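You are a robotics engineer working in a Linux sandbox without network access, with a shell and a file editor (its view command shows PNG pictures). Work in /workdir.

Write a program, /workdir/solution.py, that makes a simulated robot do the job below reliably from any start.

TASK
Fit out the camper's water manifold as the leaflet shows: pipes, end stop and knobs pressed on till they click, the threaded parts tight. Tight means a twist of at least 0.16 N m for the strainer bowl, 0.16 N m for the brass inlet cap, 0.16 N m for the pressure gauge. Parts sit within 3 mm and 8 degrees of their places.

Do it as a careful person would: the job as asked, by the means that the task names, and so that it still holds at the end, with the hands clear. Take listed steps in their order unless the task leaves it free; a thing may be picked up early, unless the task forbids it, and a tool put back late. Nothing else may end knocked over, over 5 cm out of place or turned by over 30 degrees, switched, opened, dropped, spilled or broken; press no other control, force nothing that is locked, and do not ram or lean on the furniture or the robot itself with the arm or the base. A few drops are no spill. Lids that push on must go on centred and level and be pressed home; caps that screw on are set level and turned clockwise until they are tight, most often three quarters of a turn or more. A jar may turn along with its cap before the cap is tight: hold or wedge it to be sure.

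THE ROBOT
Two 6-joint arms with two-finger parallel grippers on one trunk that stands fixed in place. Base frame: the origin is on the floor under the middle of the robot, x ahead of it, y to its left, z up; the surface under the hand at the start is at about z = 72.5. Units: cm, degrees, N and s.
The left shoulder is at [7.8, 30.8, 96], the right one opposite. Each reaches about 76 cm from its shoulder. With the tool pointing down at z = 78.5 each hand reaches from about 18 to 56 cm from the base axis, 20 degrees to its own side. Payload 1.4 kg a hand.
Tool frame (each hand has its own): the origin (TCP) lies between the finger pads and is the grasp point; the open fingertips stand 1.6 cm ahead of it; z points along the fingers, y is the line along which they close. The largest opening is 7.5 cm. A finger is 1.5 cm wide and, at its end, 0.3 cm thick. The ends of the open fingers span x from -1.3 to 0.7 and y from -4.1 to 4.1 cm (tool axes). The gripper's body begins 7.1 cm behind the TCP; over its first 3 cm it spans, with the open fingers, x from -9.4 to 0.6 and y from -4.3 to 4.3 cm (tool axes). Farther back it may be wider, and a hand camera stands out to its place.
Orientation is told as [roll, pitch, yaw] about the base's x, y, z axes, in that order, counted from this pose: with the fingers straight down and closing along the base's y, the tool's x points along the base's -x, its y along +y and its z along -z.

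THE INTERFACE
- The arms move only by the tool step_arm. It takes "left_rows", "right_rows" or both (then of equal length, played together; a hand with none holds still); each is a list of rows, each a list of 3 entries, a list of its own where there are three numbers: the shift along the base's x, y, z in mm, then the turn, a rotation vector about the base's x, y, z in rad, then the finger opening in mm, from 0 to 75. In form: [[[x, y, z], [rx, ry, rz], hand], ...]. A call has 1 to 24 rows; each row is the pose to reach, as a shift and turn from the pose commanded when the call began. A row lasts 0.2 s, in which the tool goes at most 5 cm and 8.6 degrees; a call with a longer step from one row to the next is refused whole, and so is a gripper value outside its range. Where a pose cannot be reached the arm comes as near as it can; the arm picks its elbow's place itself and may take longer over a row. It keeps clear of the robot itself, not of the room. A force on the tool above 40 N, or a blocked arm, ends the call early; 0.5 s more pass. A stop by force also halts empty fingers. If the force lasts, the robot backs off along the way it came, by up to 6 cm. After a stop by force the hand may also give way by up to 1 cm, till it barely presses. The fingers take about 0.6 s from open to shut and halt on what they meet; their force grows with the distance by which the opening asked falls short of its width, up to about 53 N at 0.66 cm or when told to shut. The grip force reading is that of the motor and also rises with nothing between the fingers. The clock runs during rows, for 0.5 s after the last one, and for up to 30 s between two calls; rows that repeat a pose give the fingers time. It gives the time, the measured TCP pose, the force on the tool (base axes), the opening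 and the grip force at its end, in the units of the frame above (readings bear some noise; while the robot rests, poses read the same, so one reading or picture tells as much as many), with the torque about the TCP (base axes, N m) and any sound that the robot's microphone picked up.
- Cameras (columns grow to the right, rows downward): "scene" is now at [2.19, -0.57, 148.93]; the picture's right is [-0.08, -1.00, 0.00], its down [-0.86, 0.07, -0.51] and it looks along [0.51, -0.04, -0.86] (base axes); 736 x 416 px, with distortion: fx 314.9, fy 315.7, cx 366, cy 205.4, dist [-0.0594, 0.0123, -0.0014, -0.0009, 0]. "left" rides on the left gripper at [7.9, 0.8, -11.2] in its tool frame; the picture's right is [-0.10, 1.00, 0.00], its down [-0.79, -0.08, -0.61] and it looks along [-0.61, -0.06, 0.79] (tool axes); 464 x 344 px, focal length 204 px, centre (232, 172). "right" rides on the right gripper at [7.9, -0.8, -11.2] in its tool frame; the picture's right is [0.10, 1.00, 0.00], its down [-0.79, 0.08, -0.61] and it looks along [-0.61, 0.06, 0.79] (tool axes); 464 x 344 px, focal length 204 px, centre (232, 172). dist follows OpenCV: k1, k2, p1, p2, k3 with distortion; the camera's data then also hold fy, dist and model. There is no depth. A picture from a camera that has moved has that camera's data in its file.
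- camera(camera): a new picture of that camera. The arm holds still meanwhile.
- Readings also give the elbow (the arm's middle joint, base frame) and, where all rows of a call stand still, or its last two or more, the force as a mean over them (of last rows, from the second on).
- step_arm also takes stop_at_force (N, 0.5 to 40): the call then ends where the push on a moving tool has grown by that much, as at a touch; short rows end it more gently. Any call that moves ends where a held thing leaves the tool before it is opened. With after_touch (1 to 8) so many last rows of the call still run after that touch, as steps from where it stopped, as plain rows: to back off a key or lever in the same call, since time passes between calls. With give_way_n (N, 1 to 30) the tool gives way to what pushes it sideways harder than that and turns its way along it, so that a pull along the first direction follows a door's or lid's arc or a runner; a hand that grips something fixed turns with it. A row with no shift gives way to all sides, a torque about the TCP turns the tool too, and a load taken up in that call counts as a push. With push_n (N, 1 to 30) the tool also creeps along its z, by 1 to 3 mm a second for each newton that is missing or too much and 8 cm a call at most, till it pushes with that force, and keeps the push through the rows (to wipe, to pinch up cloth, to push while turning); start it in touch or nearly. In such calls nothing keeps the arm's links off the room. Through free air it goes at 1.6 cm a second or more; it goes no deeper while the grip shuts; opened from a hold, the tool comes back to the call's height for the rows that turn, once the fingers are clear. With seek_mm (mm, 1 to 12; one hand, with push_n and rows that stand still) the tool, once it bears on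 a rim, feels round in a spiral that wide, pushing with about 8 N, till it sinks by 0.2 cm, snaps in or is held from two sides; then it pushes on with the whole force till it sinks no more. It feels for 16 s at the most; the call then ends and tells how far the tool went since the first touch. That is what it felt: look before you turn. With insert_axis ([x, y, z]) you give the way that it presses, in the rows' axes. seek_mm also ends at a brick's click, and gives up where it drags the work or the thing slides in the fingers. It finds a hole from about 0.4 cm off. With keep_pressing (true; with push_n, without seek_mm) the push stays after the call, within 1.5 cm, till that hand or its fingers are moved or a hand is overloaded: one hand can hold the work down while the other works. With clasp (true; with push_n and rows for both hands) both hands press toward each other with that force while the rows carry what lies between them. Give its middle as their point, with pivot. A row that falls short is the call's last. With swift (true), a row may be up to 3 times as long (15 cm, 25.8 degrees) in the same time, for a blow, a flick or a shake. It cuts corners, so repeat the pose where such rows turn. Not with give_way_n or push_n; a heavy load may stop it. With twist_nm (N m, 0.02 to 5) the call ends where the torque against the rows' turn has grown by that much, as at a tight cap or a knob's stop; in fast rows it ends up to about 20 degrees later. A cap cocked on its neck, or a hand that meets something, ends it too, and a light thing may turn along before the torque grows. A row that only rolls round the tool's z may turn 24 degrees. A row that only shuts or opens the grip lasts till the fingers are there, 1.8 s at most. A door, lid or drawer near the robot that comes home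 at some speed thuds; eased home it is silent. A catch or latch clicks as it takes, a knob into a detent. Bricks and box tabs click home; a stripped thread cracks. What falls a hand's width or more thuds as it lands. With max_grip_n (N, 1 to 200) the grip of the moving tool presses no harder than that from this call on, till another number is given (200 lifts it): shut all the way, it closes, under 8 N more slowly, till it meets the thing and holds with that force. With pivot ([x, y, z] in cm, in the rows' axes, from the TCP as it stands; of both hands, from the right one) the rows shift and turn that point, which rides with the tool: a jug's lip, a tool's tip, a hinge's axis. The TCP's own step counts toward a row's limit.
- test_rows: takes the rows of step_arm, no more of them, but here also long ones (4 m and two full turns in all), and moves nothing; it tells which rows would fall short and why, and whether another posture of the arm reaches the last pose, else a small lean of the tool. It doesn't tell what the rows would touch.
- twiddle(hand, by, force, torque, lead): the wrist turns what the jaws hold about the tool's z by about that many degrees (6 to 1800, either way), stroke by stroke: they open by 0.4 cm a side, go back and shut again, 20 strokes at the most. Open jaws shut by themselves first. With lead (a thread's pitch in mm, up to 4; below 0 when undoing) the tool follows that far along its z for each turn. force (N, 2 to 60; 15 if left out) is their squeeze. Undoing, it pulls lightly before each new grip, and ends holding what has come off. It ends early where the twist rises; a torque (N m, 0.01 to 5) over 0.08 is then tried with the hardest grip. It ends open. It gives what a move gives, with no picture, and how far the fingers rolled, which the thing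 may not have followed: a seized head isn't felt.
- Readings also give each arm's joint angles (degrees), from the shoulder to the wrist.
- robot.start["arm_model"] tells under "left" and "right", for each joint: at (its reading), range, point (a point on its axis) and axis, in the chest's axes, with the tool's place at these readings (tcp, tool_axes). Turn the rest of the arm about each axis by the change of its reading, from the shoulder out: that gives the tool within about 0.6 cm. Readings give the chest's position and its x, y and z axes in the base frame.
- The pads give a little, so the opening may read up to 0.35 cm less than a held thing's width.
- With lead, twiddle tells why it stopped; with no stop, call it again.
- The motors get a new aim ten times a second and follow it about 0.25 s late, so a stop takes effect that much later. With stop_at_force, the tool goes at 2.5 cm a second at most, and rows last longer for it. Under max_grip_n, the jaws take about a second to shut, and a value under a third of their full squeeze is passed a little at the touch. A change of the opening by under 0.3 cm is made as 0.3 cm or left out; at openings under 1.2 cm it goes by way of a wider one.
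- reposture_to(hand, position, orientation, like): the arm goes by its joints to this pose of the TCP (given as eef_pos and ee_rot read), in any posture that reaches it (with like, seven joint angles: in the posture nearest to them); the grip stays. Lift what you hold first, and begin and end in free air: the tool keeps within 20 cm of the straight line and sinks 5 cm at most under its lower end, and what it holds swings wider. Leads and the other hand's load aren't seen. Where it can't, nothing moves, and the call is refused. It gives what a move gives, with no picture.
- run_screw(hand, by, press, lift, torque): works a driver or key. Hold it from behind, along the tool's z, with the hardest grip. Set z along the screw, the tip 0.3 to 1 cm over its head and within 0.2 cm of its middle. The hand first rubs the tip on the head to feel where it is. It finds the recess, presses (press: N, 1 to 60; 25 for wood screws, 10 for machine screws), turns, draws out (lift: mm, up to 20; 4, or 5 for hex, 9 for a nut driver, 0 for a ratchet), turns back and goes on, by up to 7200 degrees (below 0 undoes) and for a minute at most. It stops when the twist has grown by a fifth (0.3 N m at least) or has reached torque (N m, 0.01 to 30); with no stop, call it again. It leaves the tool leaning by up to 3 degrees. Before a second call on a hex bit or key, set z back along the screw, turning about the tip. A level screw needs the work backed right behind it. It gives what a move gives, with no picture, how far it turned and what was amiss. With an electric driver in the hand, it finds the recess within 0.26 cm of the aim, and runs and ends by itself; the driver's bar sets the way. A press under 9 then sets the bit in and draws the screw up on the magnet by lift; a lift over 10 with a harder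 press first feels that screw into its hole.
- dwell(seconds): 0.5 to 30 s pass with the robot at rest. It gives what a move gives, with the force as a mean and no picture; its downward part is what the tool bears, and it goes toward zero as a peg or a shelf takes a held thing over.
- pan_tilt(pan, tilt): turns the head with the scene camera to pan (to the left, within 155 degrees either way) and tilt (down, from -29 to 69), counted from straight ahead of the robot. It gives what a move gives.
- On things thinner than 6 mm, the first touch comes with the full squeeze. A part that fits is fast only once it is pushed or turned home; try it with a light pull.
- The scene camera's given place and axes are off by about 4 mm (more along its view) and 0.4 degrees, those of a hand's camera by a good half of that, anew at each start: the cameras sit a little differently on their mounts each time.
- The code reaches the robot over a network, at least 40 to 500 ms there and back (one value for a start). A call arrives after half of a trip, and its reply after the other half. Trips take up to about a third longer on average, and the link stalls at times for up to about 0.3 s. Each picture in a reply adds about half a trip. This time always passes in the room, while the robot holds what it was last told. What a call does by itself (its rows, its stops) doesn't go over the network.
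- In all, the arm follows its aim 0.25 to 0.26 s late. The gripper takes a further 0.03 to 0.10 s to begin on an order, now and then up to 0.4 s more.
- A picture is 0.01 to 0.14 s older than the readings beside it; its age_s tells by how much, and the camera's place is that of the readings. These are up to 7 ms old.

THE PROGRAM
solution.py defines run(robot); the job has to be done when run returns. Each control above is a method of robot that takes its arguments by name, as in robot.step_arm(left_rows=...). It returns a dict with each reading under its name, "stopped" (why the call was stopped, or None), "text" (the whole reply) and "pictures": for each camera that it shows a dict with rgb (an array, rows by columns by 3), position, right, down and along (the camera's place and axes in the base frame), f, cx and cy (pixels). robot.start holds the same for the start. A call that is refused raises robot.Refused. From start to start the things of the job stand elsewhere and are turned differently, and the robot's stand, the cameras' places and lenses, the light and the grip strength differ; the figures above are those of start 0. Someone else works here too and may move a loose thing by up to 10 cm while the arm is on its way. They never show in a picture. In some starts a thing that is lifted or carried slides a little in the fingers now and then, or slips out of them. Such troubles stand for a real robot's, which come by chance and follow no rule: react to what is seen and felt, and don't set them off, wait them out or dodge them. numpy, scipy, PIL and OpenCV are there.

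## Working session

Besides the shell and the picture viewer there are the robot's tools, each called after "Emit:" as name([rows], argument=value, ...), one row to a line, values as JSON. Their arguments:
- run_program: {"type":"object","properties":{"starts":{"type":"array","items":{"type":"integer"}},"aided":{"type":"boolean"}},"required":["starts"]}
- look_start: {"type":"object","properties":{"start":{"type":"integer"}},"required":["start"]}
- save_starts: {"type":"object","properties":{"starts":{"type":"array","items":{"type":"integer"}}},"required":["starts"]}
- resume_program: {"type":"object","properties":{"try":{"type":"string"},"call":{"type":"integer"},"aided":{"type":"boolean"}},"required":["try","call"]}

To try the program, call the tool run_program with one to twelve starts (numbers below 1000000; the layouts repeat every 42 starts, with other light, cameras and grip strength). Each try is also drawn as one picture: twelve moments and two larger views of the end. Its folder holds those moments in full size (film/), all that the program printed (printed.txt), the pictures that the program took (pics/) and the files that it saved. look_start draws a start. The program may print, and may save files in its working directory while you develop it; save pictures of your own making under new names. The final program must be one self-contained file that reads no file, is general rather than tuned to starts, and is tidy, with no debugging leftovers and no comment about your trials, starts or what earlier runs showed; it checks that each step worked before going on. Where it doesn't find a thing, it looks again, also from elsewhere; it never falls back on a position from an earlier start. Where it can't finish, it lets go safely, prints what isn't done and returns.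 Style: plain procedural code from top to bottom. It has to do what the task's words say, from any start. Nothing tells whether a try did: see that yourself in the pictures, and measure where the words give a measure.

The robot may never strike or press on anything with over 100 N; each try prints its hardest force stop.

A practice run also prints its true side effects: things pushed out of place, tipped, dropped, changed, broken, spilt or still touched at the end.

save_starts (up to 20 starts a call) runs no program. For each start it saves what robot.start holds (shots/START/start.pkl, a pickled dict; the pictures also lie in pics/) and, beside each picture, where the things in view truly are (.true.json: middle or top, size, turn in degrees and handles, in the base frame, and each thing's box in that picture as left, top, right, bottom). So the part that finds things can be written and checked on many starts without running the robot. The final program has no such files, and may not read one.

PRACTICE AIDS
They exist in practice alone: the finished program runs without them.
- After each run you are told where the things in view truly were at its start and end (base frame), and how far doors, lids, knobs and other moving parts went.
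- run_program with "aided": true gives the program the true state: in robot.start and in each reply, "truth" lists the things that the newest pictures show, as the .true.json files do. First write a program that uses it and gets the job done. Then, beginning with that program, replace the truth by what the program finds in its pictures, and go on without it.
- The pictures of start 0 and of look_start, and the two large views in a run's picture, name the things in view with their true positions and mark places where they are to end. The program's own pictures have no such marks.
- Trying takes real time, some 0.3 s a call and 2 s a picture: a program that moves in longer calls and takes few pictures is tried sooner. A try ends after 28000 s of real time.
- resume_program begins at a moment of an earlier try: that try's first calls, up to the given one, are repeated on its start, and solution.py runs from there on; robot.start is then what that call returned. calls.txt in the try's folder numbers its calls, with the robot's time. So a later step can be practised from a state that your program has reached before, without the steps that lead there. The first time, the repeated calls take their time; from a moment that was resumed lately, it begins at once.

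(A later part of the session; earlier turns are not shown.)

```bash
cd /workdir && cat src/g_skill.py
```

```text
# ---------------------------------------------------------------- getting to know the table and the arms

def survey(job):
    """Finds the panel and the loose parts afresh, with the head turned other ways while something is missing."""
    for arm in job["arms"].values():
        park(job, arm)
    job["parts"] = [part for part in job["parts"] if part.get("stays")]
    for pan, tilt in ((0, 58), (20, 54), (-22, 54), (0, 46)):
        job["robot"].pan_tilt(pan=pan, tilt=tilt)
        view = new_view(take_picture(job, "scene"))
        balance(view, project(view, MAP[36:100:4, 70:230:4]))
        if find_panel(job, view):
            if "table" not in job:
                job["table"] = find_table(view)
            job["leaflet"], job["board"] = find_leaflet(job, view), find_board(job, view)
            find_parts(job, view)
            job["clutter"] = find_clutter(job, view)
            trace('SURVEY', missing_kinds(job), len(job['clutter']), job['board'][0])  # dev
            if not missing_kinds(job):
                break
    if "table" not in job:
        raise Setback("the manifold panel is nowhere to be seen")


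def take_turn(job, arm):
    """Clears the table for one arm."""
    for other in job["arms"].values():
        if other is not arm:
            park(job, other)


def calibrate(job, arm):
    """Looks at the panel from several postures to learn how far the arm's readings are off."""
    take_turn(job, arm)
    hand, good = arm["hand"], 0
    distance, way = norm((job["origin"] - shoulder(hand)) * LEVEL), bearing(hand, job["origin"])
    for aside, reach, height, tilt, yaw in ((0, 42, 20, 15, 0), (22, 37, 15, 8, -25), (-6, 54, 14, 32, 30),
                                            (0, 36, 22, 10, 15), (8, 48, 17, 25, -15)):
        spot = shoulder(hand) + turn(UP * (way + SIDE[hand] * aside * DEG))[:, 0] * min(reach, distance - 4)
        travel(job, arm, LEVEL * spot + UP * (TABLE + height), tool_axes(way + SIDE[hand] * yaw * DEG, tilt * DEG), 6)
        if arm["lens"] is arm["given lens"]:
            locate_lens(arm, take_picture(job, hand), job["reply"][hand + "_width"])
        good += look(job, arm)["anchored"]
        if good == 3:
            arm["known"] = True
            trace('CALIB', hand, arm['errors'][:9] / DEG, arm['errors'][9:12])  # dev
            return
    raise Setback(f"the {hand} hand's camera does not find the panel")


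def search_by_hand(job, kind):
    """Looks over the table with the hands' cameras for a part that the head doesn't see."""
    for hand, arm in job["arms"].items():
        for yaw, reach, tilt in ((-35, 50, 22), (-10, 50, 22), (15, 50, 22), (0, 27, 0), (-45, 32, 0)):
            take_turn(job, arm)
            spot = shoulder(hand) + turn(UP * SIDE[hand] * yaw * DEG) @ [reach, 0, -4]
            travel(job, arm, spot, tool_axes(SIDE[hand] * yaw * DEG, tilt * DEG), 4)
            find_parts(job, look(job, arm))
            if loose_parts(job, kind):
                return
    raise Setback(f"the {kind} is nowhere to be seen")


# ---------------------------------------------------------------- picking up and setting down

def loose_parts(job, kind=None):
    return [part for part in job["parts"] if part["state"] == "loose" and kind in (None, part["kind"])]


def way_out(axes):
    """A steep way up along which the open jaws pass what lies between them."""
    return unit(UP - 0.6 * axes[2, 1] * axes[:, 1])


def rise(job, arm, height):
    tcp, axes = true_pose(arm, arm["aim"])
    follow(job, arm, shaken(way_to(arm, tcp + height * (UP if arm["held"] else way_out(axes)), axes, 0.35), 1.2))


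def sight_neighbours(job, view, part):
    """Refines the places of the loose parts round a part, which the hand has to keep clear of."""
    for other in loose_parts(job):
        if other is not part and norm(other["foot"] - part["foot"]) < 12:
            foot, _, share = fit_part(job, view, other, other["foot"], other["axis"], 0.4 * np.eye(6, 2), (6, 3, 2))
            if share > 0.7:
                other["foot"] = foot


def approach(job, arm, part, grip):
    """Hovers over a part and looks at it. Returns the tool's axes for the grip, or None if it no longer suits."""
    take_turn(job, arm)
    arm["opening"] = float(opening_for(grip))
    planned, tcp, axes = best_stance(*stances(job, arm, part, part["foot"], part["axis"], grip[None]))
    for _ in range(3):
        job["trying"] = [(tcp, axes)]
        go_over(job, arm, tcp + 4 * way_out(axes), axes)
        view = look(job, arm)
        sight_part(job, view, part)
        sight_neighbours(job, view, part)
        cost, new_tcp, new_axes = best_stance(*stances(job, arm, part, part["foot"], part["axis"], grip[None]))
        if cost > planned + 1.5:
            return None
        if norm(new_tcp - tcp) < 1.2 and norm(turn_vector(new_axes @ axes.T)) < 15 * DEG:
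            return new_axes
        tcp, axes = new_tcp, new_axes
    return None


def grasp(job, arm, kind, grip, force=200):
    """Shuts the fingers and checks that they met the part."""
    width = set_fingers(job, arm, 0, force)
    trace('grasp', width, grip[7]) if abs(width - grip[7]) > .4 else 0  # dev
    if abs(width + 0.15 - grip[7]) > 0.45 + abs(grip[4]):
        set_fingers(job, arm, max(width + 1, opening_for(grip)))
        raise Setback(f"the fingers did not get hold of the {kind}")


def pick_up(job, arm, part, grip, axes):
    """Goes down round a sighted part, fixes its place by a second line of sight, grips it and lifts it."""
    balls, offset, (foot, depth) = hand_balls(arm["hand"], arm["opening"]), -axes @ grip[:3], part["seen"]
    dip = UP * max(0.15 - clearance(job, balls, part["foot"] + offset[None], axes[None])[1].min(), 0)
    freedom = np.c_[np.diag([0.13, 0.13, 0.1, 0.02, 0.02, 0.07]), depth]
    follow(job, arm, shaken(way_to(arm, foot + offset + 3 * way_out(axes), axes, 0.4), 1.5))
    for _ in range(2):
        settle(job, arm, foot + offset + dip + 0.15 * UP, axes, 0.3)
        view = look(job, arm)
        *pose, share = fit_part(job, view, part, foot, part["axis"], freedom, (7, 4, 2))
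        shift = norm(pose[0] - foot) * (share > 0.38)
        tr(job, 'low', part, *pose, share, 'by', 10 * (pose[0] - foot), dip[2])  # dev
        foot, part["axis"] = pose if shift else (foot, part["axis"])
        if shift < 0.6:
            break
    if settle(job, arm, foot + offset + dip, axes, 0.15, 3) > 0.4:
        raise Setback(f"the hand does not get down to the {part['kind']}")
    if dip.any():
        follow(job, arm, shaken([joints_for(arm, foot + offset, axes)] * 6, 1.5))
    tcp, axes = pose_now(job, arm)
    grasp(job, arm, part["kind"], grip, 200 if grip[6] < 1.5 and not dip.any() else 12)
    foot, axis = axes.T @ (foot - tcp), axes.T @ part["axis"]
    foot[1], axis[1] = grip[1], grip[4]
    part["gripped"] = part["in hand"] = foot, unit(axis)
    part["state"], part["grip"], arm["held"] = "held", grip, part
    rise(job, arm, 3)
    job["trying"] = []


def still_holds(job, arm):
    return job["reply"][arm["hand"] + "_width"] > 0.8


def sight_load(job, arm):
    """Finds how the held part sits between the fingers, where it may have slid or turned."""
    part, view = arm["held"], look(job, arm)
    if not still_holds(job, arm):
        raise Setback(f"the {part['kind']} has slipped out of the fingers")
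    (tcp, axes), (foot, axis) = view["tool"], part["gripped"]
    skew = 0.12 * (abs(axis[1]) > 0.2)
    freedom = np.kron(np.eye(2), axes) @ np.diag([0.2, 0.07, 0.2, 0.01 + skew, 0.05 + skew, 0.01 + skew])
    fits = [fit_part(job, view, part, tcp + axes @ foot, axes @ axis, freedom, (6, 3, 2))]
    if fits[0][2] < 0.6:
        for slide, angle in [(slide, angle) for slide in (-1.2, -0.6, 0, 0.6) for angle in (-0.6, -0.3, 0, 0.3, 0.6)]:
            turned = axes @ turn([0, angle, 0])
            guess = tcp + axes @ PADS[0] + turned @ (foot - PADS[0]) + slide * UP
            *pose, share = fit_part(job, view, part, guess, turned @ axis, 2 * freedom, (7, 4, 3, 2))
            fits.append((*pose, share - 0.2))
    best = max(fits, key=lambda fit: fit[2])
    tr(job, 'load', part, *best, 'slid', 10 * (axes.T @ (best[0] - tcp) - foot), 'MULTI' if best is not fits[0] else '')  # dev
    if best[2] > 0.3:
        part["in hand"] = axes.T @ (best[0] - tcp), axes.T @ best[1]
    if best[2] > 0.5 and norm(part["in hand"][0] - foot) > 0.3:
        part["gripped"] = part["in hand"]


def grip_now(arm):
    return np.r_[(*arm["held"]["in hand"], arm["held"]["grip"][6:])]


def holding_at(arm, foot, axes, axis=UP):
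    """The tool pose, with axes near those given, that has the held part at foot and axis."""
    own_foot, own_axis = arm["held"]["in hand"]
    axes = swing(axes @ own_axis, axis) @ axes
    return foot - axes @ own_foot, axes


def load_pose(job, arm):
    tcp, axes = pose_now(job, arm)
    return tcp + axes @ arm["held"]["in hand"][0], axes @ arm["held"]["in hand"][1]


def let_go(job, arm):
    """Opens the fingers, notes where the part stays, and lifts the hand off it."""
    part = arm["held"]
    part["foot"], part["axis"] = load_pose(job, arm)
    part["state"], arm["held"] = "loose", None
    if "seat" in part:
        part.update(state="seated", foot=seat_place(job, part["seat"], KINDS[part["kind"]].home), axis=UP)
    set_fingers(job, arm, job["reply"][arm["hand"] + "_width"] + 1.7)
    rise(job, arm, 3.5)


def set_down(job, arm, foot, axis):
    part = arm["held"]
    axes = best_stance(*stances(job, arm, part, foot, axis, part["grip"][None], 15, 0.17))[2]
    go_over(job, arm, *holding_at(arm, foot + UP, axes, axis))
    sight_load(job, arm)
    tcp, axes = holding_at(arm, foot, axes, axis)
    heights = clearance(job, hand_balls(arm["hand"], 4), tcp[None], axes[None])[1]
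    settle(job, arm, tcp - UP * min(heights.min(), 0.12), axes, tries=1)
    let_go(job, arm)


def fetch(job, seat, aside=None):
    """Gets a part for the seat into a hand with a grip that suits the seat, or only moves the given part aside."""
    for _ in range(8):
        if not loose_parts(job, seat[0]):
            search_by_hand(job, seat[0])
        part, arm, grip, place = plan(job, [aside] if aside else loose_parts(job, seat[0]), seat, bool(aside))
        axes = approach(job, arm, part, grip)
        if axes is not None:
            pick_up(job, arm, part, grip, axes)
            if place:
                set_down(job, arm, *place[:2])
            if aside or not place:
                return arm
    raise Setback(f"the {seat[0]} would not come to lie so that it can be fitted")


# ---------------------------------------------------------------- fitting the parts

def pressing(arm, foot, axes, force):
    """The joint angles to ask for so that the held part, upright at foot, bears down with this force."""
    return leaning(arm["hand"], joints_for(arm, *holding_at(arm, foot, axes)), arm["held"]["in hand"][0], force)


def hover(job, arm, seat):
    """Brings the held part to just over its seat, and returns the tool's axes there."""
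    part = arm["held"]
    rim = KINDS[part["kind"]].rim
    axes = best_stance(*seat_stances(job, arm, part, seat, part["grip"][None]))[2]
    go_over(job, arm, *holding_at(arm, seat_place(job, seat, rim + 1.5), axes), 2.5)
    sight_load(job, arm)
    grip, planned = grip_now(arm), part["grip"]
    if norm(grip[:3] - planned[:3]) > 0.5 or angle_between(grip[3:6], planned[3:6]) > 6 * DEG:
        cost, _, axes = best_stance(*seat_stances(job, arm, part, seat, grip[None]))
        if np.isinf(cost):
            raise Setback(f"the {part['kind']} sits in the fingers so that it can't be fitted")
    top = KINDS["screen"].home + length_of("screen") if part["kind"] == "bowl" else rim
    settle(job, arm, *holding_at(arm, seat_place(job, seat, top + 0.7), axes))
    sight_load(job, arm)
    if top > rim:
        settle(job, arm, *holding_at(arm, seat_place(job, seat, top + 0.5), axes))
        comes_off(job, arm, seat, axes)
        sight_load(job, arm)
    return axes


def comes_off(job, arm, seat, axes):
    """Moves the held part gently to a little over the seat's rim. Returns whether it has come free of the seat."""
    rim = KINDS[arm["held"]["kind"]].rim
    way = way_to(arm, *holding_at(arm, seat_place(job, seat, rim + 0.9), axes), 0.2)
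    follow(job, arm, shaken(np.vstack([way, [way[-1]] * 6]), 1.7))
    trace('pull', load_pose(job, arm)[0] - seat_place(job, seat, rim))  # dev
    return load_pose(job, arm)[0][2] > TABLE + rim + 0.3


def enter(job, arm, seat, axes):
    """Lowers the held part onto the seat and feels round in a spiral till it sinks. Returns whether it did."""
    kind = KINDS[arm["held"]["kind"]]
    rim = wanted = seat_place(job, seat, kind.rim)
    heights = np.r_[[0.6] * 4, np.linspace(0.6, -0.15, 12), [-0.15] * 3]
    follow(job, arm, shaken([pressing(arm, rim + UP * height, axes, 0) for height in heights], 2))
    job["drift"], correction = 0.25, np.zeros(3)
    for count in range(14):
        foot = load_pose(job, arm)[0]
        if foot[2] < TABLE + kind.sunk:
            trace('entered', count, 10 * (foot - rim))  # dev
            return True
        correction += 0.7 * (wanted - foot) * LEVEL * bool(count)
        wanted = rim + turn(UP * 1.3 * count)[:, 0] * 0.08 * max(count - 1, 0) ** 0.7
        aim = LEVEL * (wanted + correction) + UP * (min(foot[2], rim[2]) - 0.15)
        follow(job, arm, shaken([pressing(arm, aim, axes, 1)] * 8, 2))
    trace('NOT entered', 10 * (foot - rim))  # dev
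    return False


def press(job, arm, seat, axes, most):
    """Presses the held part straight down, harder and harder till it clicks. Returns whether it did."""
    set_fingers(job, arm, 0) if job["reply"][arm["hand"] + "_grasp_force"] < most else None
    home, clicks = seat_place(job, seat, KINDS[arm["held"]["kind"]].home + 0.05), job["clicks"]
    for force in np.arange(2.5, most + 0.1, 2.5):
        ramp = np.linspace(pressing(arm, home, axes, force - 2.5), pressing(arm, home, axes, force), 6)
        if play(job, arm, shaken(ramp, 1.3))["stopped"] or job["clicks"] > clicks:
            break
    trace('pressed', force, job['clicks'] - clicks, 10 * (load_pose(job, arm)[0] - home), job['reply'][arm['hand'] + '_contact_force'])  # dev
    play(job, arm, np.linspace(arm["aim"], pressing(arm, home, axes, 0), 9)[1:])
    return job["clicks"] > clicks


def catch_thread(job, arm, seat, axes):
    """Gives the held part a first turn under a light push, and tries with a light pull whether it has caught."""
    foot = seat_place(job, seat, KINDS[arm["held"]["kind"]].sunk - 0.1)
    turns = turn(np.outer(DEG * np.r_[0, 0, 0, 0:-21:-2.5], UP)) @ axes
    follow(job, arm, shaken([pressing(arm, foot, turned, 2.5) for turned in turns], 1.5))
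    return not comes_off(job, arm, seat, turns[-1])


def sits_right(job, arm, part):
    """Looks whether a part that was let go stands upright on its seat."""
    freedom = np.diag([0.2, 0.2, 0.4, 0.05, 0.05, 0.05])
    foot, axis, share = fit_part(job, look(job, arm), part, part["foot"], UP, freedom, (6, 3, 2))
    tr(job, 'SITS', part, foot, axis, share, 10 * (foot - part['foot']))  # dev
    return share > 0.3 and norm(foot - part["foot"]) < 0.6


def press_home(job, arm, seat, axes):
    """Presses till the part clicks; where the fingers have come down too far for that, they take it anew."""
    part, grip = arm["held"], arm["held"]["grip"]
    home = KINDS[part["kind"]].home
    if press(job, arm, seat, axes, 35):
        return True
    if load_pose(job, arm)[0][2] > TABLE + home + 0.2:
        return False
    let_go(job, arm)
    arm["opening"] = float(opening_for(grip))
    _, tcp, axes = best_stance(*seat_stances(job, arm, part, seat, grip[None]))
    go_over(job, arm, tcp + 2 * UP, axes)
    look(job, arm)
    settle(job, arm, seat_place(job, seat, home + 0.25) - axes @ grip[:3], axes)
    grasp(job, arm, part["kind"], grip)
    part["gripped"] = part["in hand"] = grip[:3], grip[3:6]
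    part["state"], arm["held"] = "held", part
    return press(job, arm, seat, axes, 37.5)


def set_on(job, arm, seat):
    """Puts the held part on its seat and lets go: pressed till it clicks, set down, or caught in its thread."""
    part, axes = arm["held"], hover(job, arm, seat)
    joint = KINDS[part["kind"]].joint
    for _ in range(3):
        if enter(job, arm, seat, axes) or joint == "thread":
            part["seat"] = seat
            if joint == "thread":
                stays = catch_thread(job, arm, seat, axes)
            elif joint == "click":
                stays = press_home(job, arm, seat, axes)
            else:
                stays = press(job, arm, seat, axes, 2.5) or True
            if stays:
                let_go(job, arm)
                part["stays"] = sits_right(job, arm, part) or joint != "loose"
                part["done"] = part["stays"] and joint != "thread"
                return
            del part["seat"]
        comes_off(job, arm, seat, axes)
        sight_load(job, arm)
    raise Setback(f"the {part['kind']} would not go onto its seat")


def turned_since(job, arm, axes):
    return -turn_vector(pose_now(job, arm)[1] @ axes.T)[2]


def resists(job, arm, middle):
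    """Asks for a small clockwise turn. Only a firm twist keeps the soft wrist two degrees short of it."""
    tcp, axes = pose_now(job, arm)
    turns = turn(np.outer(-PROBE * np.array([0.25, 0.5, 0.75, 1, 1, 1]), UP))
    follow(job, arm, joints_for(arm, middle + turns @ (tcp - middle), turns @ axes))
    trace('probe', turned_since(job, arm, axes) / DEG, job['reply'][arm['hand'] + '_moment'][2])  # dev
    return turned_since(job, arm, axes) < PROBE - 2 * DEG


def screw_tight(job, part):
    """Turns a part that has caught its thread clockwise, stroke by stroke, till it resists in two grips running."""
    seat, kind = part["seat"], KINDS[part["kind"]]
    arm, grip, stroke = plan_strokes(job, part, seat)
    take_turn(job, arm)
    arm["opening"], resisted = float(opening_for(grip)), 0

    def tcp_for(axes):
        height = max(kind.home + 0.6 - PITCH * part.get("turned", 0) / (2 * np.pi), kind.home)
        return seat_place(job, seat, height) - axes @ grip[:3]

    go_over(job, arm, tcp_for(stroke[0]) + 2 * UP, stroke[0])
    look(job, arm)
    for _ in range(90):
        settle(job, arm, tcp_for(stroke[0]), stroke[0], 0.2)
        if norm(look(job, arm)["tool"][0] - tcp_for(stroke[0])) > 0.25:
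            settle(job, arm, tcp_for(stroke[0]), stroke[0], 0.2)
        grasp(job, arm, part["kind"], grip, 105 / radius_of(part["kind"]))
        before = pose_now(job, arm)[1]
        resisted = resisted + 1 if resists(job, arm, part["foot"]) else 0
        if not resisted:
            play(job, arm, joints_for(arm, tcp_for(stroke[2:]), stroke[2:]), twist_nm=TWIST)
        turned = turned_since(job, arm, before)
        part["turned"], job["drift"] = part.get("turned", 0) + turned, 0.2
        trace('stroke', round(turned / DEG), round(part['turned'] / DEG), bool(job['reply']['stopped']), job['reply'][arm['hand'] + '_moment'][2], [(t['yaw'], t['foot_top_z'][0], t['centre'][:2]) for t in [truth_near(middle_of(part) + UP * .3)] if t])  # dev
        set_fingers(job, arm, opening_for(grip))
        if resisted == 2:
            rise(job, arm, 3.5)
            part["done"] = sits_right(job, arm, part) or part["turned"] > 900 * DEG
            return
        if part["turned"] > 2200 * DEG:
            break
        back = stroke[:max(int(turned / (4 * DEG)), 1)][::-2]
        follow(job, arm, shaken(joints_for(arm, tcp_for(back), back), 1.2))
    raise Setback(f"the {part['kind']} does not come tight")
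```

```bash
cd /workdir && cat src/a_head.py src/b_kin.py
```

```text
"""Fits out the camper water manifold in the order of its leaflet.

The head camera finds the panel and the loose parts. The panel's outline in the hand pictures tells where
the hands truly are, and each part's outline tells where it lies or how it sits between the fingers.
A part that no single grip takes to its seat is set down on the table and gripped anew.
Lengths are in cm, angles in radians.
"""
from collections import namedtuple

import cv2
import numpy as np
from scipy import ndimage
from scipy.spatial import ConvexHull
from scipy.spatial.transform import Rotation

DEG = np.pi / 180
UP = np.array([0.0, 0.0, 1.0])
LEVEL = 1 - UP
TABLE = 72.5
SIDE = {"left": 1, "right": -1}
PITCH = 0.18  # of the threads, about
TWIST = 0.25  # N m at which a stroke on a thread ends
PROBE = 5 * DEG  # the turn that tries a thread; the wrist yields by one degree to 0.17 N m
REGRIP = 6  # what setting a part down costs in the choice of grips

BLUE, RED, WHITE, BRASS = (55, 95, 185), (195, 52, 46), (180, 176, 170), (155, 115, 35)
GREY, DARK, WOOD, GLASS = (105, 105, 106), (45, 45, 45), (135, 112, 86), (112, 126, 133)
PAPER, STEEL, SHINE = (200, 193, 185), (90, 82, 74), (155, 155, 155)
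BORE_SHADE = 0.4

# shape: a stack of drums (from, to, radius, bore, colour), counted from the foot, the end that goes on first
# tilts: the degrees from upright at which the part can rest; grip: how far from its foot it is held
# rim, sunk, home: the foot's height where it meets its seat, where it has surely entered, and at the end
Kind = namedtuple("Kind", "shape tilts grip rim sunk home joint")
PIPE = (0, 90), 5.0, 5.42, 4.6, 3.6, "click"
KNOB = (0, 71, 90, 180), 1.7, 5.7, 5.2, 4.8, "click"
KINDS = {
    "blue pipe": Kind([(0, 6.5, 0.76, 0.55, (43, 55, 92))], *PIPE),
    "red pipe": Kind([(0, 6.5, 0.76, 0.55, (125, 34, 24))], *PIPE),
    "end stop": Kind([(0, 2.5, 0.76, 0, GREY), (2.5, 3.78, 1.12, 0, GREY)], (82, 0, 180), 3.15, *PIPE[2:]),
    "blue knob": Kind([(0, 1.13, 1.03, 0, (38, 48, 78)), (1.13, 2.15, 1.42, 0, BLUE)], *KNOB),
    "red knob": Kind([(0, 1.13, 1.03, 0, (92, 34, 26)), (1.13, 2.15, 1.42, 0, RED)], *KNOB),
    "screen": Kind([(0, 3.53, 1.28, 0.92, (75, 72, 70))], (0, 90), 2.5, 5.6, 4.8, 4.2, "loose"),
    "bowl": Kind([(0, 1.09, 2.43, 0, (30, 26, 22)), (1.09, 4.3, 2.3, 0, GLASS)],
                 (0, 92, 180), 3.0, 5.05, 4.89, 4.2, "thread"),
    "cap": Kind([(0, 1.42, 1.62, 0, (115, 80, 22)), (1.42, 1.47, 1.62, 0, (195, 155, 64))],
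                (0, 90, 180), 0.85, 5.3, 5.0, 4.2, "thread"),
    "gauge": Kind([(0, 1.5, 0.6, 0, BRASS), (1.5, 3.42, 2.08, 0, STEEL), (3.42, 3.5, 2.0, 0, (230, 230, 230))],
                  (0, 46, 90, 180), 2.5, 5.8, 5.62, 4.9, "thread"),
}

# The leaflet's steps: each part with its seat's x and y from the middle of the panel.
STEPS = [
    [("end stop", 4.0, -13.5), ("blue pipe", 4.0, 5.5), ("blue pipe", 4.0, 0.8),
     ("red pipe", 4.0, -3.9), ("red pipe", 4.0, -8.6)],
    [("red knob", -3.8, -8.6), ("red knob", -3.8, -3.9), ("blue knob", -3.8, 0.8), ("blue knob", -3.8, 5.5)],
    [("screen", 3.6, 11.8)],
    [("bowl", 3.6, 11.8)],
    [("gauge", -3.8, -14.0), ("cap", -4.2, 11.8)],
]
PLATE, BOARD, STAND = np.array([[7.65, 16.5, 1.3], [8.5, 5.5, 2.0], [16.5, 45, 86]])
LEAFLET = np.array([[x, y, z] for x, z in ((0, 0), (15, 26.5), (18, 0)) for y in (-21.2, 21.2)])

# The arm, and the hand in its tool axes; the finger is the one on the +y side, shut.
JOINT_AXES = np.eye(3)[[2, 1, 1, 1, 0, 2]]
LINKS = np.array([[2, 0, 0], [0, 0, 26.4], [24.5, 0, 6], [0, 0, -7.4], [0, 0, 0], [-4.4, 0, -16.63]])
JOINT_LOW = DEG * np.array([-140, -80, -76, -170, -85, -115])
JOINT_HIGH = DEG * np.array([140, 112, 80, -6, 85, 115])
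STICTION = DEG * np.array([0.3, 0.6, -0.65, 0.65, 0.35, 0.3])
STIFFNESS = np.array([80, 80, 80, 10, 10, 10])
TOOL_DOWN = np.diag([-1.0, 1.0, -1.0])
FINGER = np.array([[0.7, 0, 1.6], [0.7, 0.25, 1.6], [-0.2, 0, 1.6], [0.7, 0.6, -0.7], [0.7, 0, -0.7],
                   [-2.45, 0, -0.7], [0.7, 2.75, -6], [0.7, 0, -6], [-4.5, 0, -2.8], [-7.5, 0, -6]])
PADS = np.array([[0, 0, 0.8], [0.12, 0, 1.0], [0.25, 0, 1.2], [0.35, 0, 1.35]])

# The table top as a map with two cells to the cm.
MAP = np.stack(np.meshgrid(np.arange(18, 90, 0.5), np.arange(-75, 75, 0.5), TABLE, indexing="ij"), -1)[:, :, 0]


class Setback(Exception):
    """A step did not work out."""


# ---------------------------------------------------------------- geometry

def norm(v):
    return np.linalg.norm(v, axis=-1)


def unit(v):
    return v / np.maximum(norm(v), 1e-9)[..., None]


def turn(vector):
    """The matrix of a rotation vector, or of each of many."""
    vector = np.array(vector, float)
    return Rotation.from_rotvec(vector.reshape(-1, 3)).as_matrix().reshape(vector.shape + (3,))


def turn_vector(matrix):
    return Rotation.from_matrix(matrix).as_rotvec()


def angle_between(a, b):
    return np.arccos(np.clip(unit(a) @ unit(b), -1, 1))


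def swing(a, b):
    """The shortest turn that takes direction a to direction b."""
    return turn(unit(np.cross(a, b)) * angle_between(a, b))


def drum(start, end, radius, colour, bore=0, edges="tbs"):
    """A cylinder as one row; edges names those to track: top, bottom, sides, inner rim."""
    return [*start, *end, radius, bore, *colour, *[e in edges for e in "tbsi"]]


def post(x, y, low, high, radius, colour, bore=0, edges="tbs"):
    return drum([x, y, low], [x, y, high], radius, colour, bore, edges)


def block(corners, colour):
    """A convex body as its planes and its colour."""
    return np.unique(ConvexHull(corners).equations.round(6), axis=0), colour


def box_corners(origin, axes, size):
    """The corners of a box that stands on its origin; size is half its length, half its width, its height."""
    return origin + (np.array([[x, y, z] for x in (-1, 1) for y in (-1, 1) for z in (0, 1)]) * size) @ axes.T


def drum_distances(points, drums):
    """The distance of each point from each drum, below zero inside."""
    axes, middles = unit(drums[:, 3:6] - drums[:, :3]), (drums[:, :3] + drums[:, 3:6]) / 2
    along = np.abs(points @ axes.T - (middles * axes).sum(1))
    squares = (points ** 2).sum(1)[:, None] - 2 * points @ middles.T + (middles ** 2).sum(1)
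    across = np.sqrt(np.maximum(squares - along ** 2, 0)) - drums[:, 6]
    along -= norm(middles - drums[:, :3])
    return np.where((across > 0) & (along > 0), np.sqrt(across ** 2 + along ** 2), np.maximum(across, along))


# ---------------------------------------------------------------- the things on the table

def part_drums(kind, foot, axis):
    """A part's drums. Upright steel mirrors the table; tipped over, it looks bright."""
    return np.array([drum(foot + low * axis, foot + high * axis, radius,
                          SHINE if colour == STEEL and axis[2] < 0.4 else colour, bore,
                          "t" if high - low < 0.1 else "tbsi" if bore else "tbs")
                     for low, high, radius, bore, colour in KINDS[kind].shape], float)


def length_of(kind):
    return KINDS[kind].shape[-1][1]


def radius_of(kind):
    return max(row[2] for row in KINDS[kind].shape)


def middle_of(part):
    return part["foot"] + part["axis"] * length_of(part["kind"]) / 2


def extent(kind, cosine):
    """How far a part reaches from its foot in a direction with this cosine to its axis."""
    sine = np.sqrt(np.maximum(1 - cosine ** 2, 0))
    return np.max([end * cosine + row[2] * sine for row in KINDS[kind].shape for end in row[:2]], axis=0)


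def resting_foot(kind, spot, axis):
    """The foot of a part that rests, with its middle over the spot, on a level top through that spot."""
    return spot - LEVEL * axis * length_of(kind) / 2 + UP * extent(kind, -axis[2])


def resting_axes(tilts, step):
    return [turn(UP * yaw * DEG) @ [np.sin(tilt * DEG), 0, np.cos(tilt * DEG)]
            for tilt in tilts for yaw in range(0, 360 if tilt % 180 else 1, step)]


def seat_place(job, seat, height):
    return job["origin"] + job["axes"] @ [seat[1], seat[2], height]


def panel_drums(origin, axes):
    rows = []
    for y, colour in zip((5.5, 0.8, -3.9, -8.6, -13.5), (BLUE, BLUE, RED, RED, GREY)):
        rows += [post(4, y, 5.02, 5.42, 1.29, colour, 0.8), post(4, y, 1.3, 5.02, 1.31, WHITE, 0.8, "s"),
                 drum([-3.8, y, 2.5], [4, y, 2.5], 0.91, WHITE, 0, "s")]
        if colour != GREY:
            rows += [post(-3.8, y, 4.48, 4.82, 1.24, colour), post(-3.8, y, 2.4, 4.48, 1.28, WHITE, 0, "s"),
                     post(-3.8, y, 4.82, 5.71, 0.38, BRASS), post(-3.8, y, 1.3, 2.4, 0.9, WHITE, 0, "")]
    rows += [post(-3.8, -14, 4.81, 5.83, 1.18, BRASS, 0.72), post(-3.8, -14, 1.3, 4.81, 1.17, WHITE, 0, ""),
             post(-4.2, 11.8, 4.4, 5.28, 1.22, BRASS), post(-4.2, 11.8, 1.3, 4.4, 1.45, BRASS, 0, ""),
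             post(3.6, 11.8, 1.3, 4.2, 2.6, WHITE), post(3.6, 11.8, 4.2, 5.04, 1.96, WHITE, 1.7, "t"),
             post(3.6, 11.8, 4.2, 5.55, 0.9, WHITE, 0, ""),
             drum([-3.8, 7.5, 2.82], [-3.8, -0.8, 2.82], 1.31, WHITE, 0, "s"),
             drum([-3.8, -2.3, 2.82], [-3.8, -15.3, 2.82], 1.31, WHITE, 0, "s"),
             drum([-4.2, 11.8, 2.5], [3.6, 11.8, 2.5], 0.9, WHITE, 0, ""),
             drum([-3.8, 7, 2.5], [3.6, 11.8, 2.5], 0.9, WHITE, 0, "")]
    drums = np.array(rows, float)
    drums[:, :6] = (drums[:, :6].reshape(-1, 3) @ axes.T + origin).reshape(-1, 6)
    return drums


def surroundings(job, without=None):
    """The drums and the blocks of all known things at rest."""
    drums = [part_drums(part["kind"], part["foot"], part["axis"])
             for part in job["parts"] if part is not without and part["state"] != "held"]
    blocks = [block(box_corners(job["origin"], job["axes"], PLATE), DARK)]
    if "board" in job:
        blocks.append(block(box_corners(*job["board"], BOARD), WOOD))
    if "leaflet" in job:
        blocks.append(block(job["leaflet"], PAPER))
    return np.vstack([panel_drums(job["origin"], job["axes"])] + drums), blocks


def with_panel_moved(job, motion):
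    """A copy of the job in which the panel and the parts on it are shifted and turned."""
    origin, spin = job["origin"] + motion[:3], turn(motion[3:])
    parts = [dict(part, foot=origin + spin @ (part["foot"] - job["origin"]), axis=spin @ part["axis"])
             if part["state"] == "seated" else part for part in job["parts"]]
    return dict(job, origin=origin, axes=spin @ job["axes"], parts=parts)


def move_panel(job, motion):
    moved = with_panel_moved(job, motion)
    job["origin"], job["axes"] = moved["origin"], moved["axes"]
    for part, other in zip(job["parts"], moved["parts"]):
        part.update(other)


# ---------------------------------------------------------------- the arms' kinematics and their errors

def shoulder(hand):
    return np.array([6.0, 30.0 * SIDE[hand], 96.0])


def bearing(hand, point):
    return np.arctan2(point[1] - shoulder(hand)[1], point[0] - shoulder(hand)[0])


def tool_axes(yaw, tilt):
    """The tool leaning forward by tilt in the direction yaw."""
    return turn(np.multiply.outer(yaw, UP)) @ turn([0, -tilt, 0]) @ TOOL_DOWN


def links(hand, q):
    """The places of the links' ends from the shoulder to the TCP, and the tool's axes."""
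    turns, axes, points = turn(q[..., None] * JOINT_AXES), np.eye(3), [shoulder(hand)]
    for k, link in enumerate(LINKS):
        axes = axes @ turns[..., k, :, :]
        points.append(points[-1] + axes @ link)
    return np.array(points[1:]), axes @ TOOL_DOWN


def forward(hand, q):
    points, axes = links(hand, q)
    return points[-1], axes


def inverse(hand, tcp, axes, least_bend=0):
    """The joint angles for tool poses; beyond the arm's reach they are those of the stretched arm."""
    x, y, z = np.moveaxis(tcp - axes @ TOOL_DOWN @ LINKS[5] - shoulder(hand), -1, 0)
    yaw = np.arctan2(y, x)
    m = np.moveaxis(turn(np.multiply.outer(-yaw, UP)) @ axes @ TOOL_DOWN, (-2, -1), (0, 1))
    pitch = np.arctan2(m[0, 2], m[2, 2])
    offset, upper, fore, wrist = norm(LINKS[:4])
    out, up = np.hypot(x, y) - offset + wrist * np.sin(pitch), z + wrist * np.cos(pitch)
    bend = np.arccos(np.clip((out ** 2 + up ** 2 - upper ** 2 - fore ** 2) / (2 * upper * fore), -1, np.cos(least_bend)))
    lean = np.arctan2(out, up) - np.arctan2(fore * np.sin(bend), upper + fore * np.cos(bend))
    elbow = bend - np.arctan2(LINKS[2, 0], LINKS[2, 2])
    return np.stack([yaw, lean, elbow, pitch - lean - elbow, np.arcsin(np.clip(-m[1, 2], -1, 1)),
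                     np.arctan2(m[1, 0], m[1, 1])], -1)


def read_pose(reply, hand):
    angles = Rotation.from_euler("xyz", reply[hand + "_ee_rot"], degrees=True)
    return np.array(reply[hand + "_eef_pos"]), angles.as_matrix() @ TOOL_DOWN


def new_arm(start, hand):
    """An arm's state. Its errors are: joint offsets (6), sag (3), shift of the base (3), turn of the camera (3)."""
    tcp, axes = read_pose(start, hand)
    picture = start["pictures"][hand]
    lens = axes.T @ (picture["position"] - tcp)
    lens_axes = axes.T @ np.array([picture["right"], picture["down"], picture["along"]]).T
    spread = np.r_[DEG * np.array([1.2, 2, 2.5, 3, 3, 4]), [0.15 * DEG] * 3, 0.9, 0.9, 0.4, [0.25 * DEG] * 3]
    return {"hand": hand, "aim": inverse(hand, tcp, axes), "aim known": False, "opening": 7.5, "held": None,
            "parked": False, "known": False, "lens": lens, "given lens": lens, "lens axes": turn(turn_vector(lens_axes)),
            "errors": np.r_[np.zeros(6), DEG * np.array([0.33, 0.28, 0.5]), np.zeros(6)],
            "doubt": np.diag(spread ** 2), "play": np.zeros(15)}


def joint_errors(hand, q, errors):
    """By how much the true joint angles exceed the motors' readings q: their offsets and the sag under load."""
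    points = links(hand, q)[0]
    out = np.moveaxis(points[..., 0] * np.cos(q[..., 0]) + points[..., 1] * np.sin(q[..., 0]), 0, -1)
    weights = np.triu([[0, 0.103, 0.054, 0.108, 0, 0.02]] * 3)
    torques = out @ weights.T - out[..., :3] * weights.sum(1) + 0.13
    return errors[:6] + (errors[6:9] * torques) @ np.eye(3, 6, 1)


def true_pose(arm, q, errors=None):
    """Where the tool truly is when the motors read q."""
    errors = arm["errors"] + arm["play"] if errors is None else errors
    tcp, axes = forward(arm["hand"], q + joint_errors(arm["hand"], q, errors))
    return tcp + errors[9:12], axes @ turn(errors[12:])


def joints_for(arm, tcp, axes):
    """The motor readings at which the tool truly has this pose, or comes as near as it can."""
    errors = arm["errors"] + arm["play"]
    q = real = inverse(arm["hand"], tcp - errors[9:12], axes @ turn(-errors[12:]), 10 * DEG + max(errors[2], 0))
    for _ in range(2):
        q = real - joint_errors(arm["hand"], q, errors)
    return np.clip(q, JOINT_LOW, JOINT_HIGH)


def reach_to_spare(q):
    return norm(LINKS[1:3]).sum() * (1 - np.cos((q[..., 2] + np.arctan2(LINKS[2, 0], LINKS[2, 2])) / 2))


def joints_now(job, arm):
    return inverse(arm["hand"], *read_pose(job["reply"], arm["hand"]))


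def pose_now(job, arm):
    return true_pose(arm, joints_now(job, arm))


def leaning(hand, q, point, force):
    """The joint angles to ask for so that the soft joints, held at q, push down at this point of the tool."""
    tcp, axes = forward(hand, q + 1e-4 * np.eye(7, 6))
    heights = (tcp + axes @ point)[:, 2]
    return q - force * 100 * (heights[:6] - heights[6]) / STIFFNESS
```

```bash
cd /workdir && cat src/e_move.py src/h_run.py src/dev.py bx.sh o.sh lab.py
```

```text
# ---------------------------------------------------------------- moving

def hand_balls(hand, opening):
    """Balls (x, y, z, radius) in the tool's axes that stand for the hand: its camera and body, then the fingers."""
    balls = [[8.6, 0.8 * SIDE[hand], -12.1, 2.1], [4.5, 0, -12, 1.8], [-4.4, 0, -14, 4.5], [-4.4, 0, -22, 4.5]]
    balls += [[x, y, -9.2, 2.2] for x in (-1.6, -7.2) for y in (-3.5, 0, 3.5)]
    balls += [[-8.6, y, -5.8, 1.05] for y in (-3.3, -1.1, 1.1, 3.3)]
    for z, back, thickness, count in ((1.45, -0.15, 0.3, 2), (0.5, -1.1, 0.4, 3), (-0.7, -2.1, 0.62, 3),
                                      (-2.2, -3.2, 1.2, 3), (-4, -4.4, 1.9, 3), (-6, -6, 2.75, 3)):
        balls += [[x, sign * (opening + thickness) / 2, z, thickness / 2]
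                  for x in np.linspace(back, 0.7 - thickness / 2, count) for sign in (-1, 1)]
    return np.array(balls)


def load_balls(kind, foot, axis):
    return np.array([[*(foot + along * axis), row[2]] for row in KINDS[kind].shape
                     for along in np.linspace(*row[:2], 7)[1::2]])


def clearance(job, balls, tcps, axes, without=None):
    """For each tool pose and ball, how far it stays from all things, and from the table."""
    points = tcps[:, None] + balls[:, :3] @ axes.transpose(0, 2, 1)
    flat = points.reshape(-1, 3)
    drums, blocks = surroundings(job, without)
    drums = np.vstack([drums, job["clutter"]])
    gaps = np.full(len(flat), 99.0)
    for planes, _ in blocks + [block(box_corners(np.zeros(3), np.eye(3), STAND), DARK)]:
        gaps = np.minimum(gaps, (planes[:, :3] @ flat.T + planes[:, 3:]).max(0))
    for group in np.array_split(drums[drums[:, 1].argsort()], 8):
        ends, reach = group[:, :6].reshape(-1, 3), group[:, 6].max() + balls[:, 3].max() + 3
        near = ((flat > ends.min(0) - reach) & (flat < ends.max(0) + reach)).all(1)
        gaps[near] = np.minimum(gaps[near], drum_distances(flat[near], group).min(1))
    return gaps.reshape(-1, len(balls)) - balls[:, 3], points[..., 2] - TABLE - balls[:, 3]


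def play(job, arm, path, **options):
    """Sends a path of motor readings in calls of 24 rows; stops at the first call that ends early."""
    hand, path = arm["hand"], np.vstack([arm["aim"], path])
    tcps, axes = forward(hand, path)
    sizes = np.maximum(norm(np.diff(tcps, axis=0)) / 4.3, norm(turn_vector(axes[1:] @ axes[:-1].mT)) / 0.13)
    path = np.vstack([np.linspace(a, b, int(size) + 2)[1:] for a, b, size in zip(path, path[1:], sizes)])
    for batch in np.array_split(path, (len(path) + 23) // 24):
        aim, aim_axes = forward(hand, arm["aim"])
        rows = [[(10 * (tcp - aim)).tolist(), turn_vector(axes @ aim_axes.T).tolist(), 10 * arm["opening"]]
                for tcp, axes in zip(*forward(hand, batch))]
        job["reply"] = reply = job["robot"].step_arm(**{hand + "_rows": rows}, **options)
        arm["aim"], arm["parked"] = batch[-1], False
        job["clicks"] += any(sound in reply["text"].partition("heard")[2] for sound in ("snap", "click"))
        trace_move(arm, reply, options)  # dev
        if reply["stopped"]:
            arm["aim"], arm["aim known"] = joints_now(job, arm), False
            break
    return job["reply"]


def follow(job, arm, path):
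    """Plays a path on which nothing should stop the arm."""
    stopped = play(job, arm, path)["stopped"]
    if stopped:
        raise Setback(f"the {arm['hand']} arm was stopped: {stopped}")


def way_to(arm, tcp, axes, step=1.5):
    """The straight path from the present aim to a true pose."""
    start, start_axes = true_pose(arm, arm["aim"])
    spin = turn_vector(axes @ start_axes.T)
    bend = np.abs(joints_for(arm, tcp, axes) - arm["aim"]).max()
    shares = np.linspace(0, 1, int(max(norm(tcp - start) / step, bend / (3 * DEG))) + 2)[1:, None]
    return joints_for(arm, start + shares * (tcp - start), turn(shares * spin) @ start_axes)


def eased(hand, path, pace):
    """The path spaced anew, so that the arm speeds up and slows down gently, and goes slowly when stretched."""
    steps = np.maximum(norm(np.diff(forward(hand, path)[0], axis=0)) / 4, np.abs(np.diff(path, axis=0)).max(1) / 0.11)
    marks = np.r_[0, np.cumsum(steps * np.where(path[1:, 2] < -56 * DEG, 2.5, 1))]
    times = marks[-1] * np.sin(np.linspace(0, np.pi / 2, int(1.5 * marks[-1] / pace) + 3)[1:]) ** 2
    return np.array([np.interp(times, marks, joint) for joint in path.T]).T


def shaken(path, sizes):
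    """The path with a small to and fro in every joint, which keeps the joints from sticking."""
    return np.vstack([path + np.outer((-1) ** np.arange(len(path)) * sizes, STICTION), path[-1]])


def settle(job, arm, tcp, axes, within=0.12, tries=2, free=False):
    """Moves to a true pose nearby and shakes the joints' friction out. Returns by how much the tool misses it.

    A large miss is put down to the aim only in free air, since elsewhere the hand may rest on something.
    """
    for count in range(tries):
        way = way_to(arm, tcp, axes)
        follow(job, arm, np.vstack([way, shaken([way[-1]] * 17, np.linspace(2.6, 0.6, 17))]))
        miss = norm((pose_now(job, arm)[0] - tcp) * [1, 1, 0.5])
        trust = min(0.4, 0.1 / miss) if arm["aim known"] and not (free and count) else 1
        arm["aim"], arm["aim known"] = way[-1] + trust * (joints_now(job, arm) - way[-1]), True
        trace('  settle', 10 * (pose_now(job, arm)[0] - tcp), trust, way[-1][2] / DEG) if miss > .45 else 0  # dev
        if miss < within:
            break
    return miss


def travel(job, arm, tcp, axes, margin=2.5):
    """Takes the hand over all things in its way to the lowest free place at or above a pose, and returns that."""
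    hand, arm["play"] = arm["hand"], np.zeros(15)
    balls = hand_balls(hand, arm["opening"] or job["reply"][hand + "_width"])
    if arm["held"]:
        balls = np.vstack([balls, load_balls(arm["held"]["kind"], *arm["held"]["in hand"])])
    ends = inverse(hand, *true_pose(arm, arm["aim"])), inverse(hand, tcp, axes)
    tcps, turns = forward(hand, np.linspace(*ends, int(np.abs(ends[1] - ends[0]).max() / (2 * DEG)) + 2))
    at_ends = np.minimum(*clearance(job, balls, tcps[[0, -1]], turns[[0, -1]])).min(1)
    margins = np.clip(at_ends - 0.1 + 0.3 * norm(tcps[:, None] - tcps[[0, -1]]), 0.8, margin).min(1)
    for _ in range(50):
        low = np.minimum(*clearance(job, balls, tcps, turns)).min(1) < margins
        if not low.any():
            break
        tcps[:, 2] += 0.7 * ndimage.uniform_filter1d(ndimage.maximum_filter1d(low * 1.0, 9), 5)
    down = np.linspace(tcps[-1], tcp, 20)
    free = np.minimum(*clearance(job, balls, down, np.tile(axes, (20, 1, 1)))).min(1) > margins[-1] - 0.1
    down = down[:max(np.cumprod(free).sum(), 1)]
    path = [arm["aim"], way_to(arm, tcps[0], turns[0]), joints_for(arm, tcps, turns), joints_for(arm, down, axes)]
    follow(job, arm, eased(hand, np.vstack(path), 0.7 if arm["held"] else 1))
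    return down[-1], axes


def go_over(job, arm, tcp, axes, margin=2.0):
    settle(job, arm, *travel(job, arm, tcp, axes, margin), 0.4, 3, free=True)


def park(job, arm):
    """Takes an arm out of the other's way and out of the head's view."""
    if not arm["parked"]:
        place = shoulder(arm["hand"]) + [8, 24 * SIDE[arm["hand"]], 2]
        travel(job, arm, place, tool_axes(bearing(arm["hand"], place), 0))
        arm["parked"] = True


def set_fingers(job, arm, opening, force=200):
    arm["opening"] = float(np.clip(opening, 0, 7.5))
    return play(job, arm, [arm["aim"]] * 3, max_grip_n=force)[arm["hand"] + "_width"]


# ---------------------------------------------------------------- the job

def free_hands(job):
    """Sets down what a hand still holds, or leaves it on its seat, and forgets what has slipped out."""
    for arm in job["arms"].values():
        part = arm["held"]
        if not part and pose_now(job, arm)[0][2] < TABLE + 10:
            rise(job, arm, 4)
        elif part and not still_holds(job, arm):
            arm["held"], arm["opening"] = None, 3.0
        elif part and "seat" in part:
            let_go(job, arm)
        elif part:
            part["grip"] = grip_now(arm)
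            places = resting_places(job, part)
            costs = [stances(job, arm, part, foot, axis, part["grip"][None], 15, 0.17)[0].min() + cost
                     for foot, axis, cost in places]
            set_down(job, arm, *places[np.argmin(costs)][:2])


def part_on(job, seat):
    return next((part for part in job["parts"] if part.get("seat") == seat), None)


def left_to_do(job):
    return [seat for step in STEPS for seat in step if not (part_on(job, seat) or {}).get("done")]


def clear_the_way(job):
    """Moves those parts into the open that would be out of reach behind the parts fitted before them."""
    fitted = []
    for step in [[seat for seat in step if not part_on(job, seat)] for step in STEPS]:
        for seat in {seat[0]: seat for seat in step}.values():
            for part in loose_parts(job, seat[0]) if fitted else ():
                now, later = [min(stances(state, arm, part, part["foot"], part["axis"], grips_of(seat[0]))[0].min()
                                  for arm in job["arms"].values())
                              for state in (job, dict(job, parts=job["parts"] + fitted))]
                if later > now + 3:
                    fetch(job, seat, aside=part)
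        fitted += [{"kind": seat[0], "foot": seat_place(job, seat, KINDS[seat[0]].home), "axis": UP, "state": "seated"}
                   for seat in step]


def fit_out(job, seat):
    if not part_on(job, seat):
        set_on(job, fetch(job, seat), seat)
    if KINDS[seat[0]].joint == "thread":
        screw_tight(job, part_on(job, seat))
    if seat in left_to_do(job):
        raise Setback(f"the {seat[0]} does not sit right")


def run(robot):
    job = {"robot": robot, "reply": robot.start, "arms": {hand: new_arm(robot.start, hand) for hand in SIDE},
           "origin": TABLE * UP, "axes": np.eye(3), "drift": 0, "parts": [], "clutter": np.zeros((0, 15)), "clicks": 0,
           "trying": [], "failed": []}
    setbacks = []
    while left_to_do(job) and setbacks.count(left_to_do(job)[0]) < 6:
        try:
            free_hands(job)
            survey(job)
            for arm in job["arms"].values():
                if not arm["known"]:
                    job["drift"] = 0
                    calibrate(job, arm)
            clear_the_way(job)
            for seat in left_to_do(job):
                fit_out(job, seat)
                if ONLY and len(left_to_do(job)) <= 13 - ONLY: return  # dev
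        except (Setback, robot.Refused) as setback:
            print(f"Looking things over again, since {setback}.")
            trace('SETBACK', setback)  # dev
            job["failed"], job["trying"] = job["failed"] + job["trying"], []
            setbacks += left_to_do(job)[:1]
    try:
        free_hands(job)
        for arm in job["arms"].values():
            park(job, arm)
    except (Setback, robot.Refused) as setback:
        print(f"The hands are not clear, since {setback}.")
    for seat in left_to_do(job):
        print(f"Not done: the {seat[0]}.")


import pickle, copy, time
np.set_printoptions(precision=2,suppress=True,linewidth=200)
LOG=[];NCALL=[0];TRUTH=[[]]
def trace(*a):
    with open('out.txt','a') as f: print(f'[{NCALL[0]}]',*[round(float(x),2) if isinstance(x,(float,np.floating)) else x for x in a],file=f)
def trace_move(arm,r,options):
    NCALL[0]+=1;TRUTH[0]=r.get('truth',[])
    extra=[l for l in r['text'].split('\n') if not l.startswith(('left','right','chest','head','time','stops so far'))]
    h=arm['hand']
    with open('moves.pkl','ab') as f: pickle.dump(dict(n=NCALL[0],hand=h,aim=arm['aim'],opt=options,r={k:v for k,v in r.items()}),f)
    extra=[l.replace('; the commanded pose is now the measured one',' C=M') for l in extra]
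    if extra or r['stopped'] or set(options)-{'max_grip_n','twist_nm'}: trace('   >>',options,extra,r[h+'_eef_pos'],'F',r[h+'_contact_force'],'M',r[h+'_moment'],'w',r[h+'_width'],r[h+'_grasp_force'])
def trace_picture(job,cam,r):
    NCALL[0]+=1;TRUTH[0]=r.get('truth',[])
    with open('log.pkl','ab') as f: pickle.dump(dict(n=NCALL[0],cam=cam,pic=r['pictures'][cam],truth=r.get('truth'),job={k:v for k,v in job.items() if k!='robot'}),f)
def truth_near(p):
    T=[t for t in TRUTH[0] if t['size'][0]<5]
    return min(T,key=lambda t:np.linalg.norm(np.array(t['centre'])-p)) if T else None
def tr(job,tag,part,foot,axis,*more):
    c=foot+axis*length_of(part['kind'])/2;t=truth_near(c)
    trace(tag,part['kind'],'ax',(axis[:2]/DEG).round(1) if axis[2]>.9 else axis,*more,*(['| err',(10*(c-t['centre'])).round(1),'tilt',t['tilt'],t['foot_top_z'][0],'yaw',t['yaw']] if t else []))
SH=[0,0,25];FOUND=[];ONLY=0
cat src/a_head.py src/dev.py $(ls src/[b-z]_*.py) $1 > solution.py
f=$(ls -d runs/$1 runs/$1_* 2>/dev/null | head -1)/out.txt
sed -e 's/  */ /g' -e 's/\[ /[/g' -e 's/ \]/]/g' -e 's/array//g' -e 's/; the commanded pose.*//' -e 's/stopped in row/row/' -e 's/ (\(left\|right\) hand)//' -e 's/ yaw [-0-9.]*$//' $f | grep -v "lens 0.[7-9]\|lens 1\|leaflet 0\|panel 0.[7-9]\|CALIB\|SURVEY \[\]"
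import os,sys,glob,json
for _f in sorted(glob.glob('/workdir/src/[a-z]_*.py'))[:1]+['/workdir/src/dev.py']+sorted(glob.glob('/workdir/src/[a-z]_*.py'))[1:]: exec(compile(open(_f).read(),_f,'exec'))
import mont
VERB=[0]
def trace(*a):
    if VERB[0]: print(*a)
def load(run):
    L={}
    with open(glob.glob(f'/workdir/runs/{run}*/log.pkl')[0] if '_' not in run else f'/workdir/runs/{run}/log.pkl','rb') as f:
        while True:
            try: e=pickle.load(f);L[e['n']]=e
            except EOFError: return L
def view_of(e):
    job=copy.deepcopy(e['job'])
    class R:
        def camera(s,camera): return dict(pictures={camera:e['pic']},truth=e['truth'])
    job['robot']=R();arm=job['arms'][e['cam']];return job,arm,look(job,arm)
def trace_picture(job,cam,r): TRUTH[0]=r['truth'] or []
def zoom(view,c,half=3.2,size=400,pts=(),rot=True):
    p=project(view,np.array(c,float));h=half*view['f']/np.linalg.norm(c-view['at']);s=size/2/h*(-1 if rot else 1)
    M=np.array([[s,0,size/2-s*p[0]],[0,s,size/2-s*p[1]]]);im=np.clip(cv2.warpAffine(view['image'],M,(size,size),flags=cv2.INTER_CUBIC),0,255).astype(np.uint8)[...,::-1].copy()
    for P,col in zip(pts,[(0,255,0),(255,0,255),(0,255,255),(255,255,0)]):
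        if len(P):
            for u in project(view,P)@M[:,:2].T+M[:,2]: cv2.circle(im,(int(u[0]*16),int(u[1]*16)),12,col,-1,cv2.LINE_AA,4)
    return im
def edge_pts(view,kind,foot,axis):
    d=part_drums(kind,foot,axis);return visible_edges(view,outline(view,d,1.5),d,[])[0]
NAMES={'blue pipe':'blue pipe','red pipe':'red pipe','end stop':'end stop','blue valve knob':'blue knob','red valve knob':'red knob','strainer screen':'screen','strainer bowl':'bowl','brass inlet cap':'cap','pressure gauge':'gauge'}
def layout(s):
    seen={}
    for f in glob.glob(f'/workdir/shots/{s}/pics/*.true.json'):
        for t in json.load(open(f))['things']: seen[(t['name'],tuple(np.round(t['centre'])))]=t
    for f in glob.glob(f'/workdir/runs/014_start{s}/log.pkl'):
        for e in load(f'014_start{s}').values():
            for t in e['truth']: seen[(t['name'],tuple(np.round(t['centre'])))]=t
    return list(seen.values())
def first_survey(pic):
    job=dict(origin=TABLE*UP,axes=np.eye(3),parts=[]);v=new_view(pic)
    balance(v,project(v,MAP[36:100:4,70:230:4]).reshape(-1,2))
    if not find_panel(job,v): return None,v
    job['table']=find_table(v);job['leaflet']=find_leaflet(job,v);job['board']=find_board(job,v);find_parts(job,v);job['clutter']=find_clutter(job,v)
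    return job,v
def true_parts(s,job,v):
    T=layout(s);pn=[t for t in T if t['name']=='manifold panel']
    c=np.array(pn[0]['centre']) if pn else np.r_[np.round((job['origin'][:2]-[4.3,3])/5)*5+[4.35,3],0]
    off=(job['origin']-c)*LEVEL;P=[]
    for t in T:
        if t['name'] in NAMES and not any(norm(middle_of(p)-off-t['centre'])<1.5 for p in P):
            k=NAMES[t['name']];m=t['centre']+off;ax=UP
            if t['tilt']>5:
                ax=max([fit_part(dict(job,parts=[]),v,dict(kind=k,state="loose"),m-a*length_of(k)/2,a,np.diag([.1,.1,.01,.001,.001,.2]),(2,1.5))[1:][::-1] for a in resting_axes([t['tilt']],15)],key=lambda r:r[0])[1]
            P.append(dict(kind=k,foot=m-ax*length_of(k)/2,axis=ax,state='loose'))
    return P,off
```

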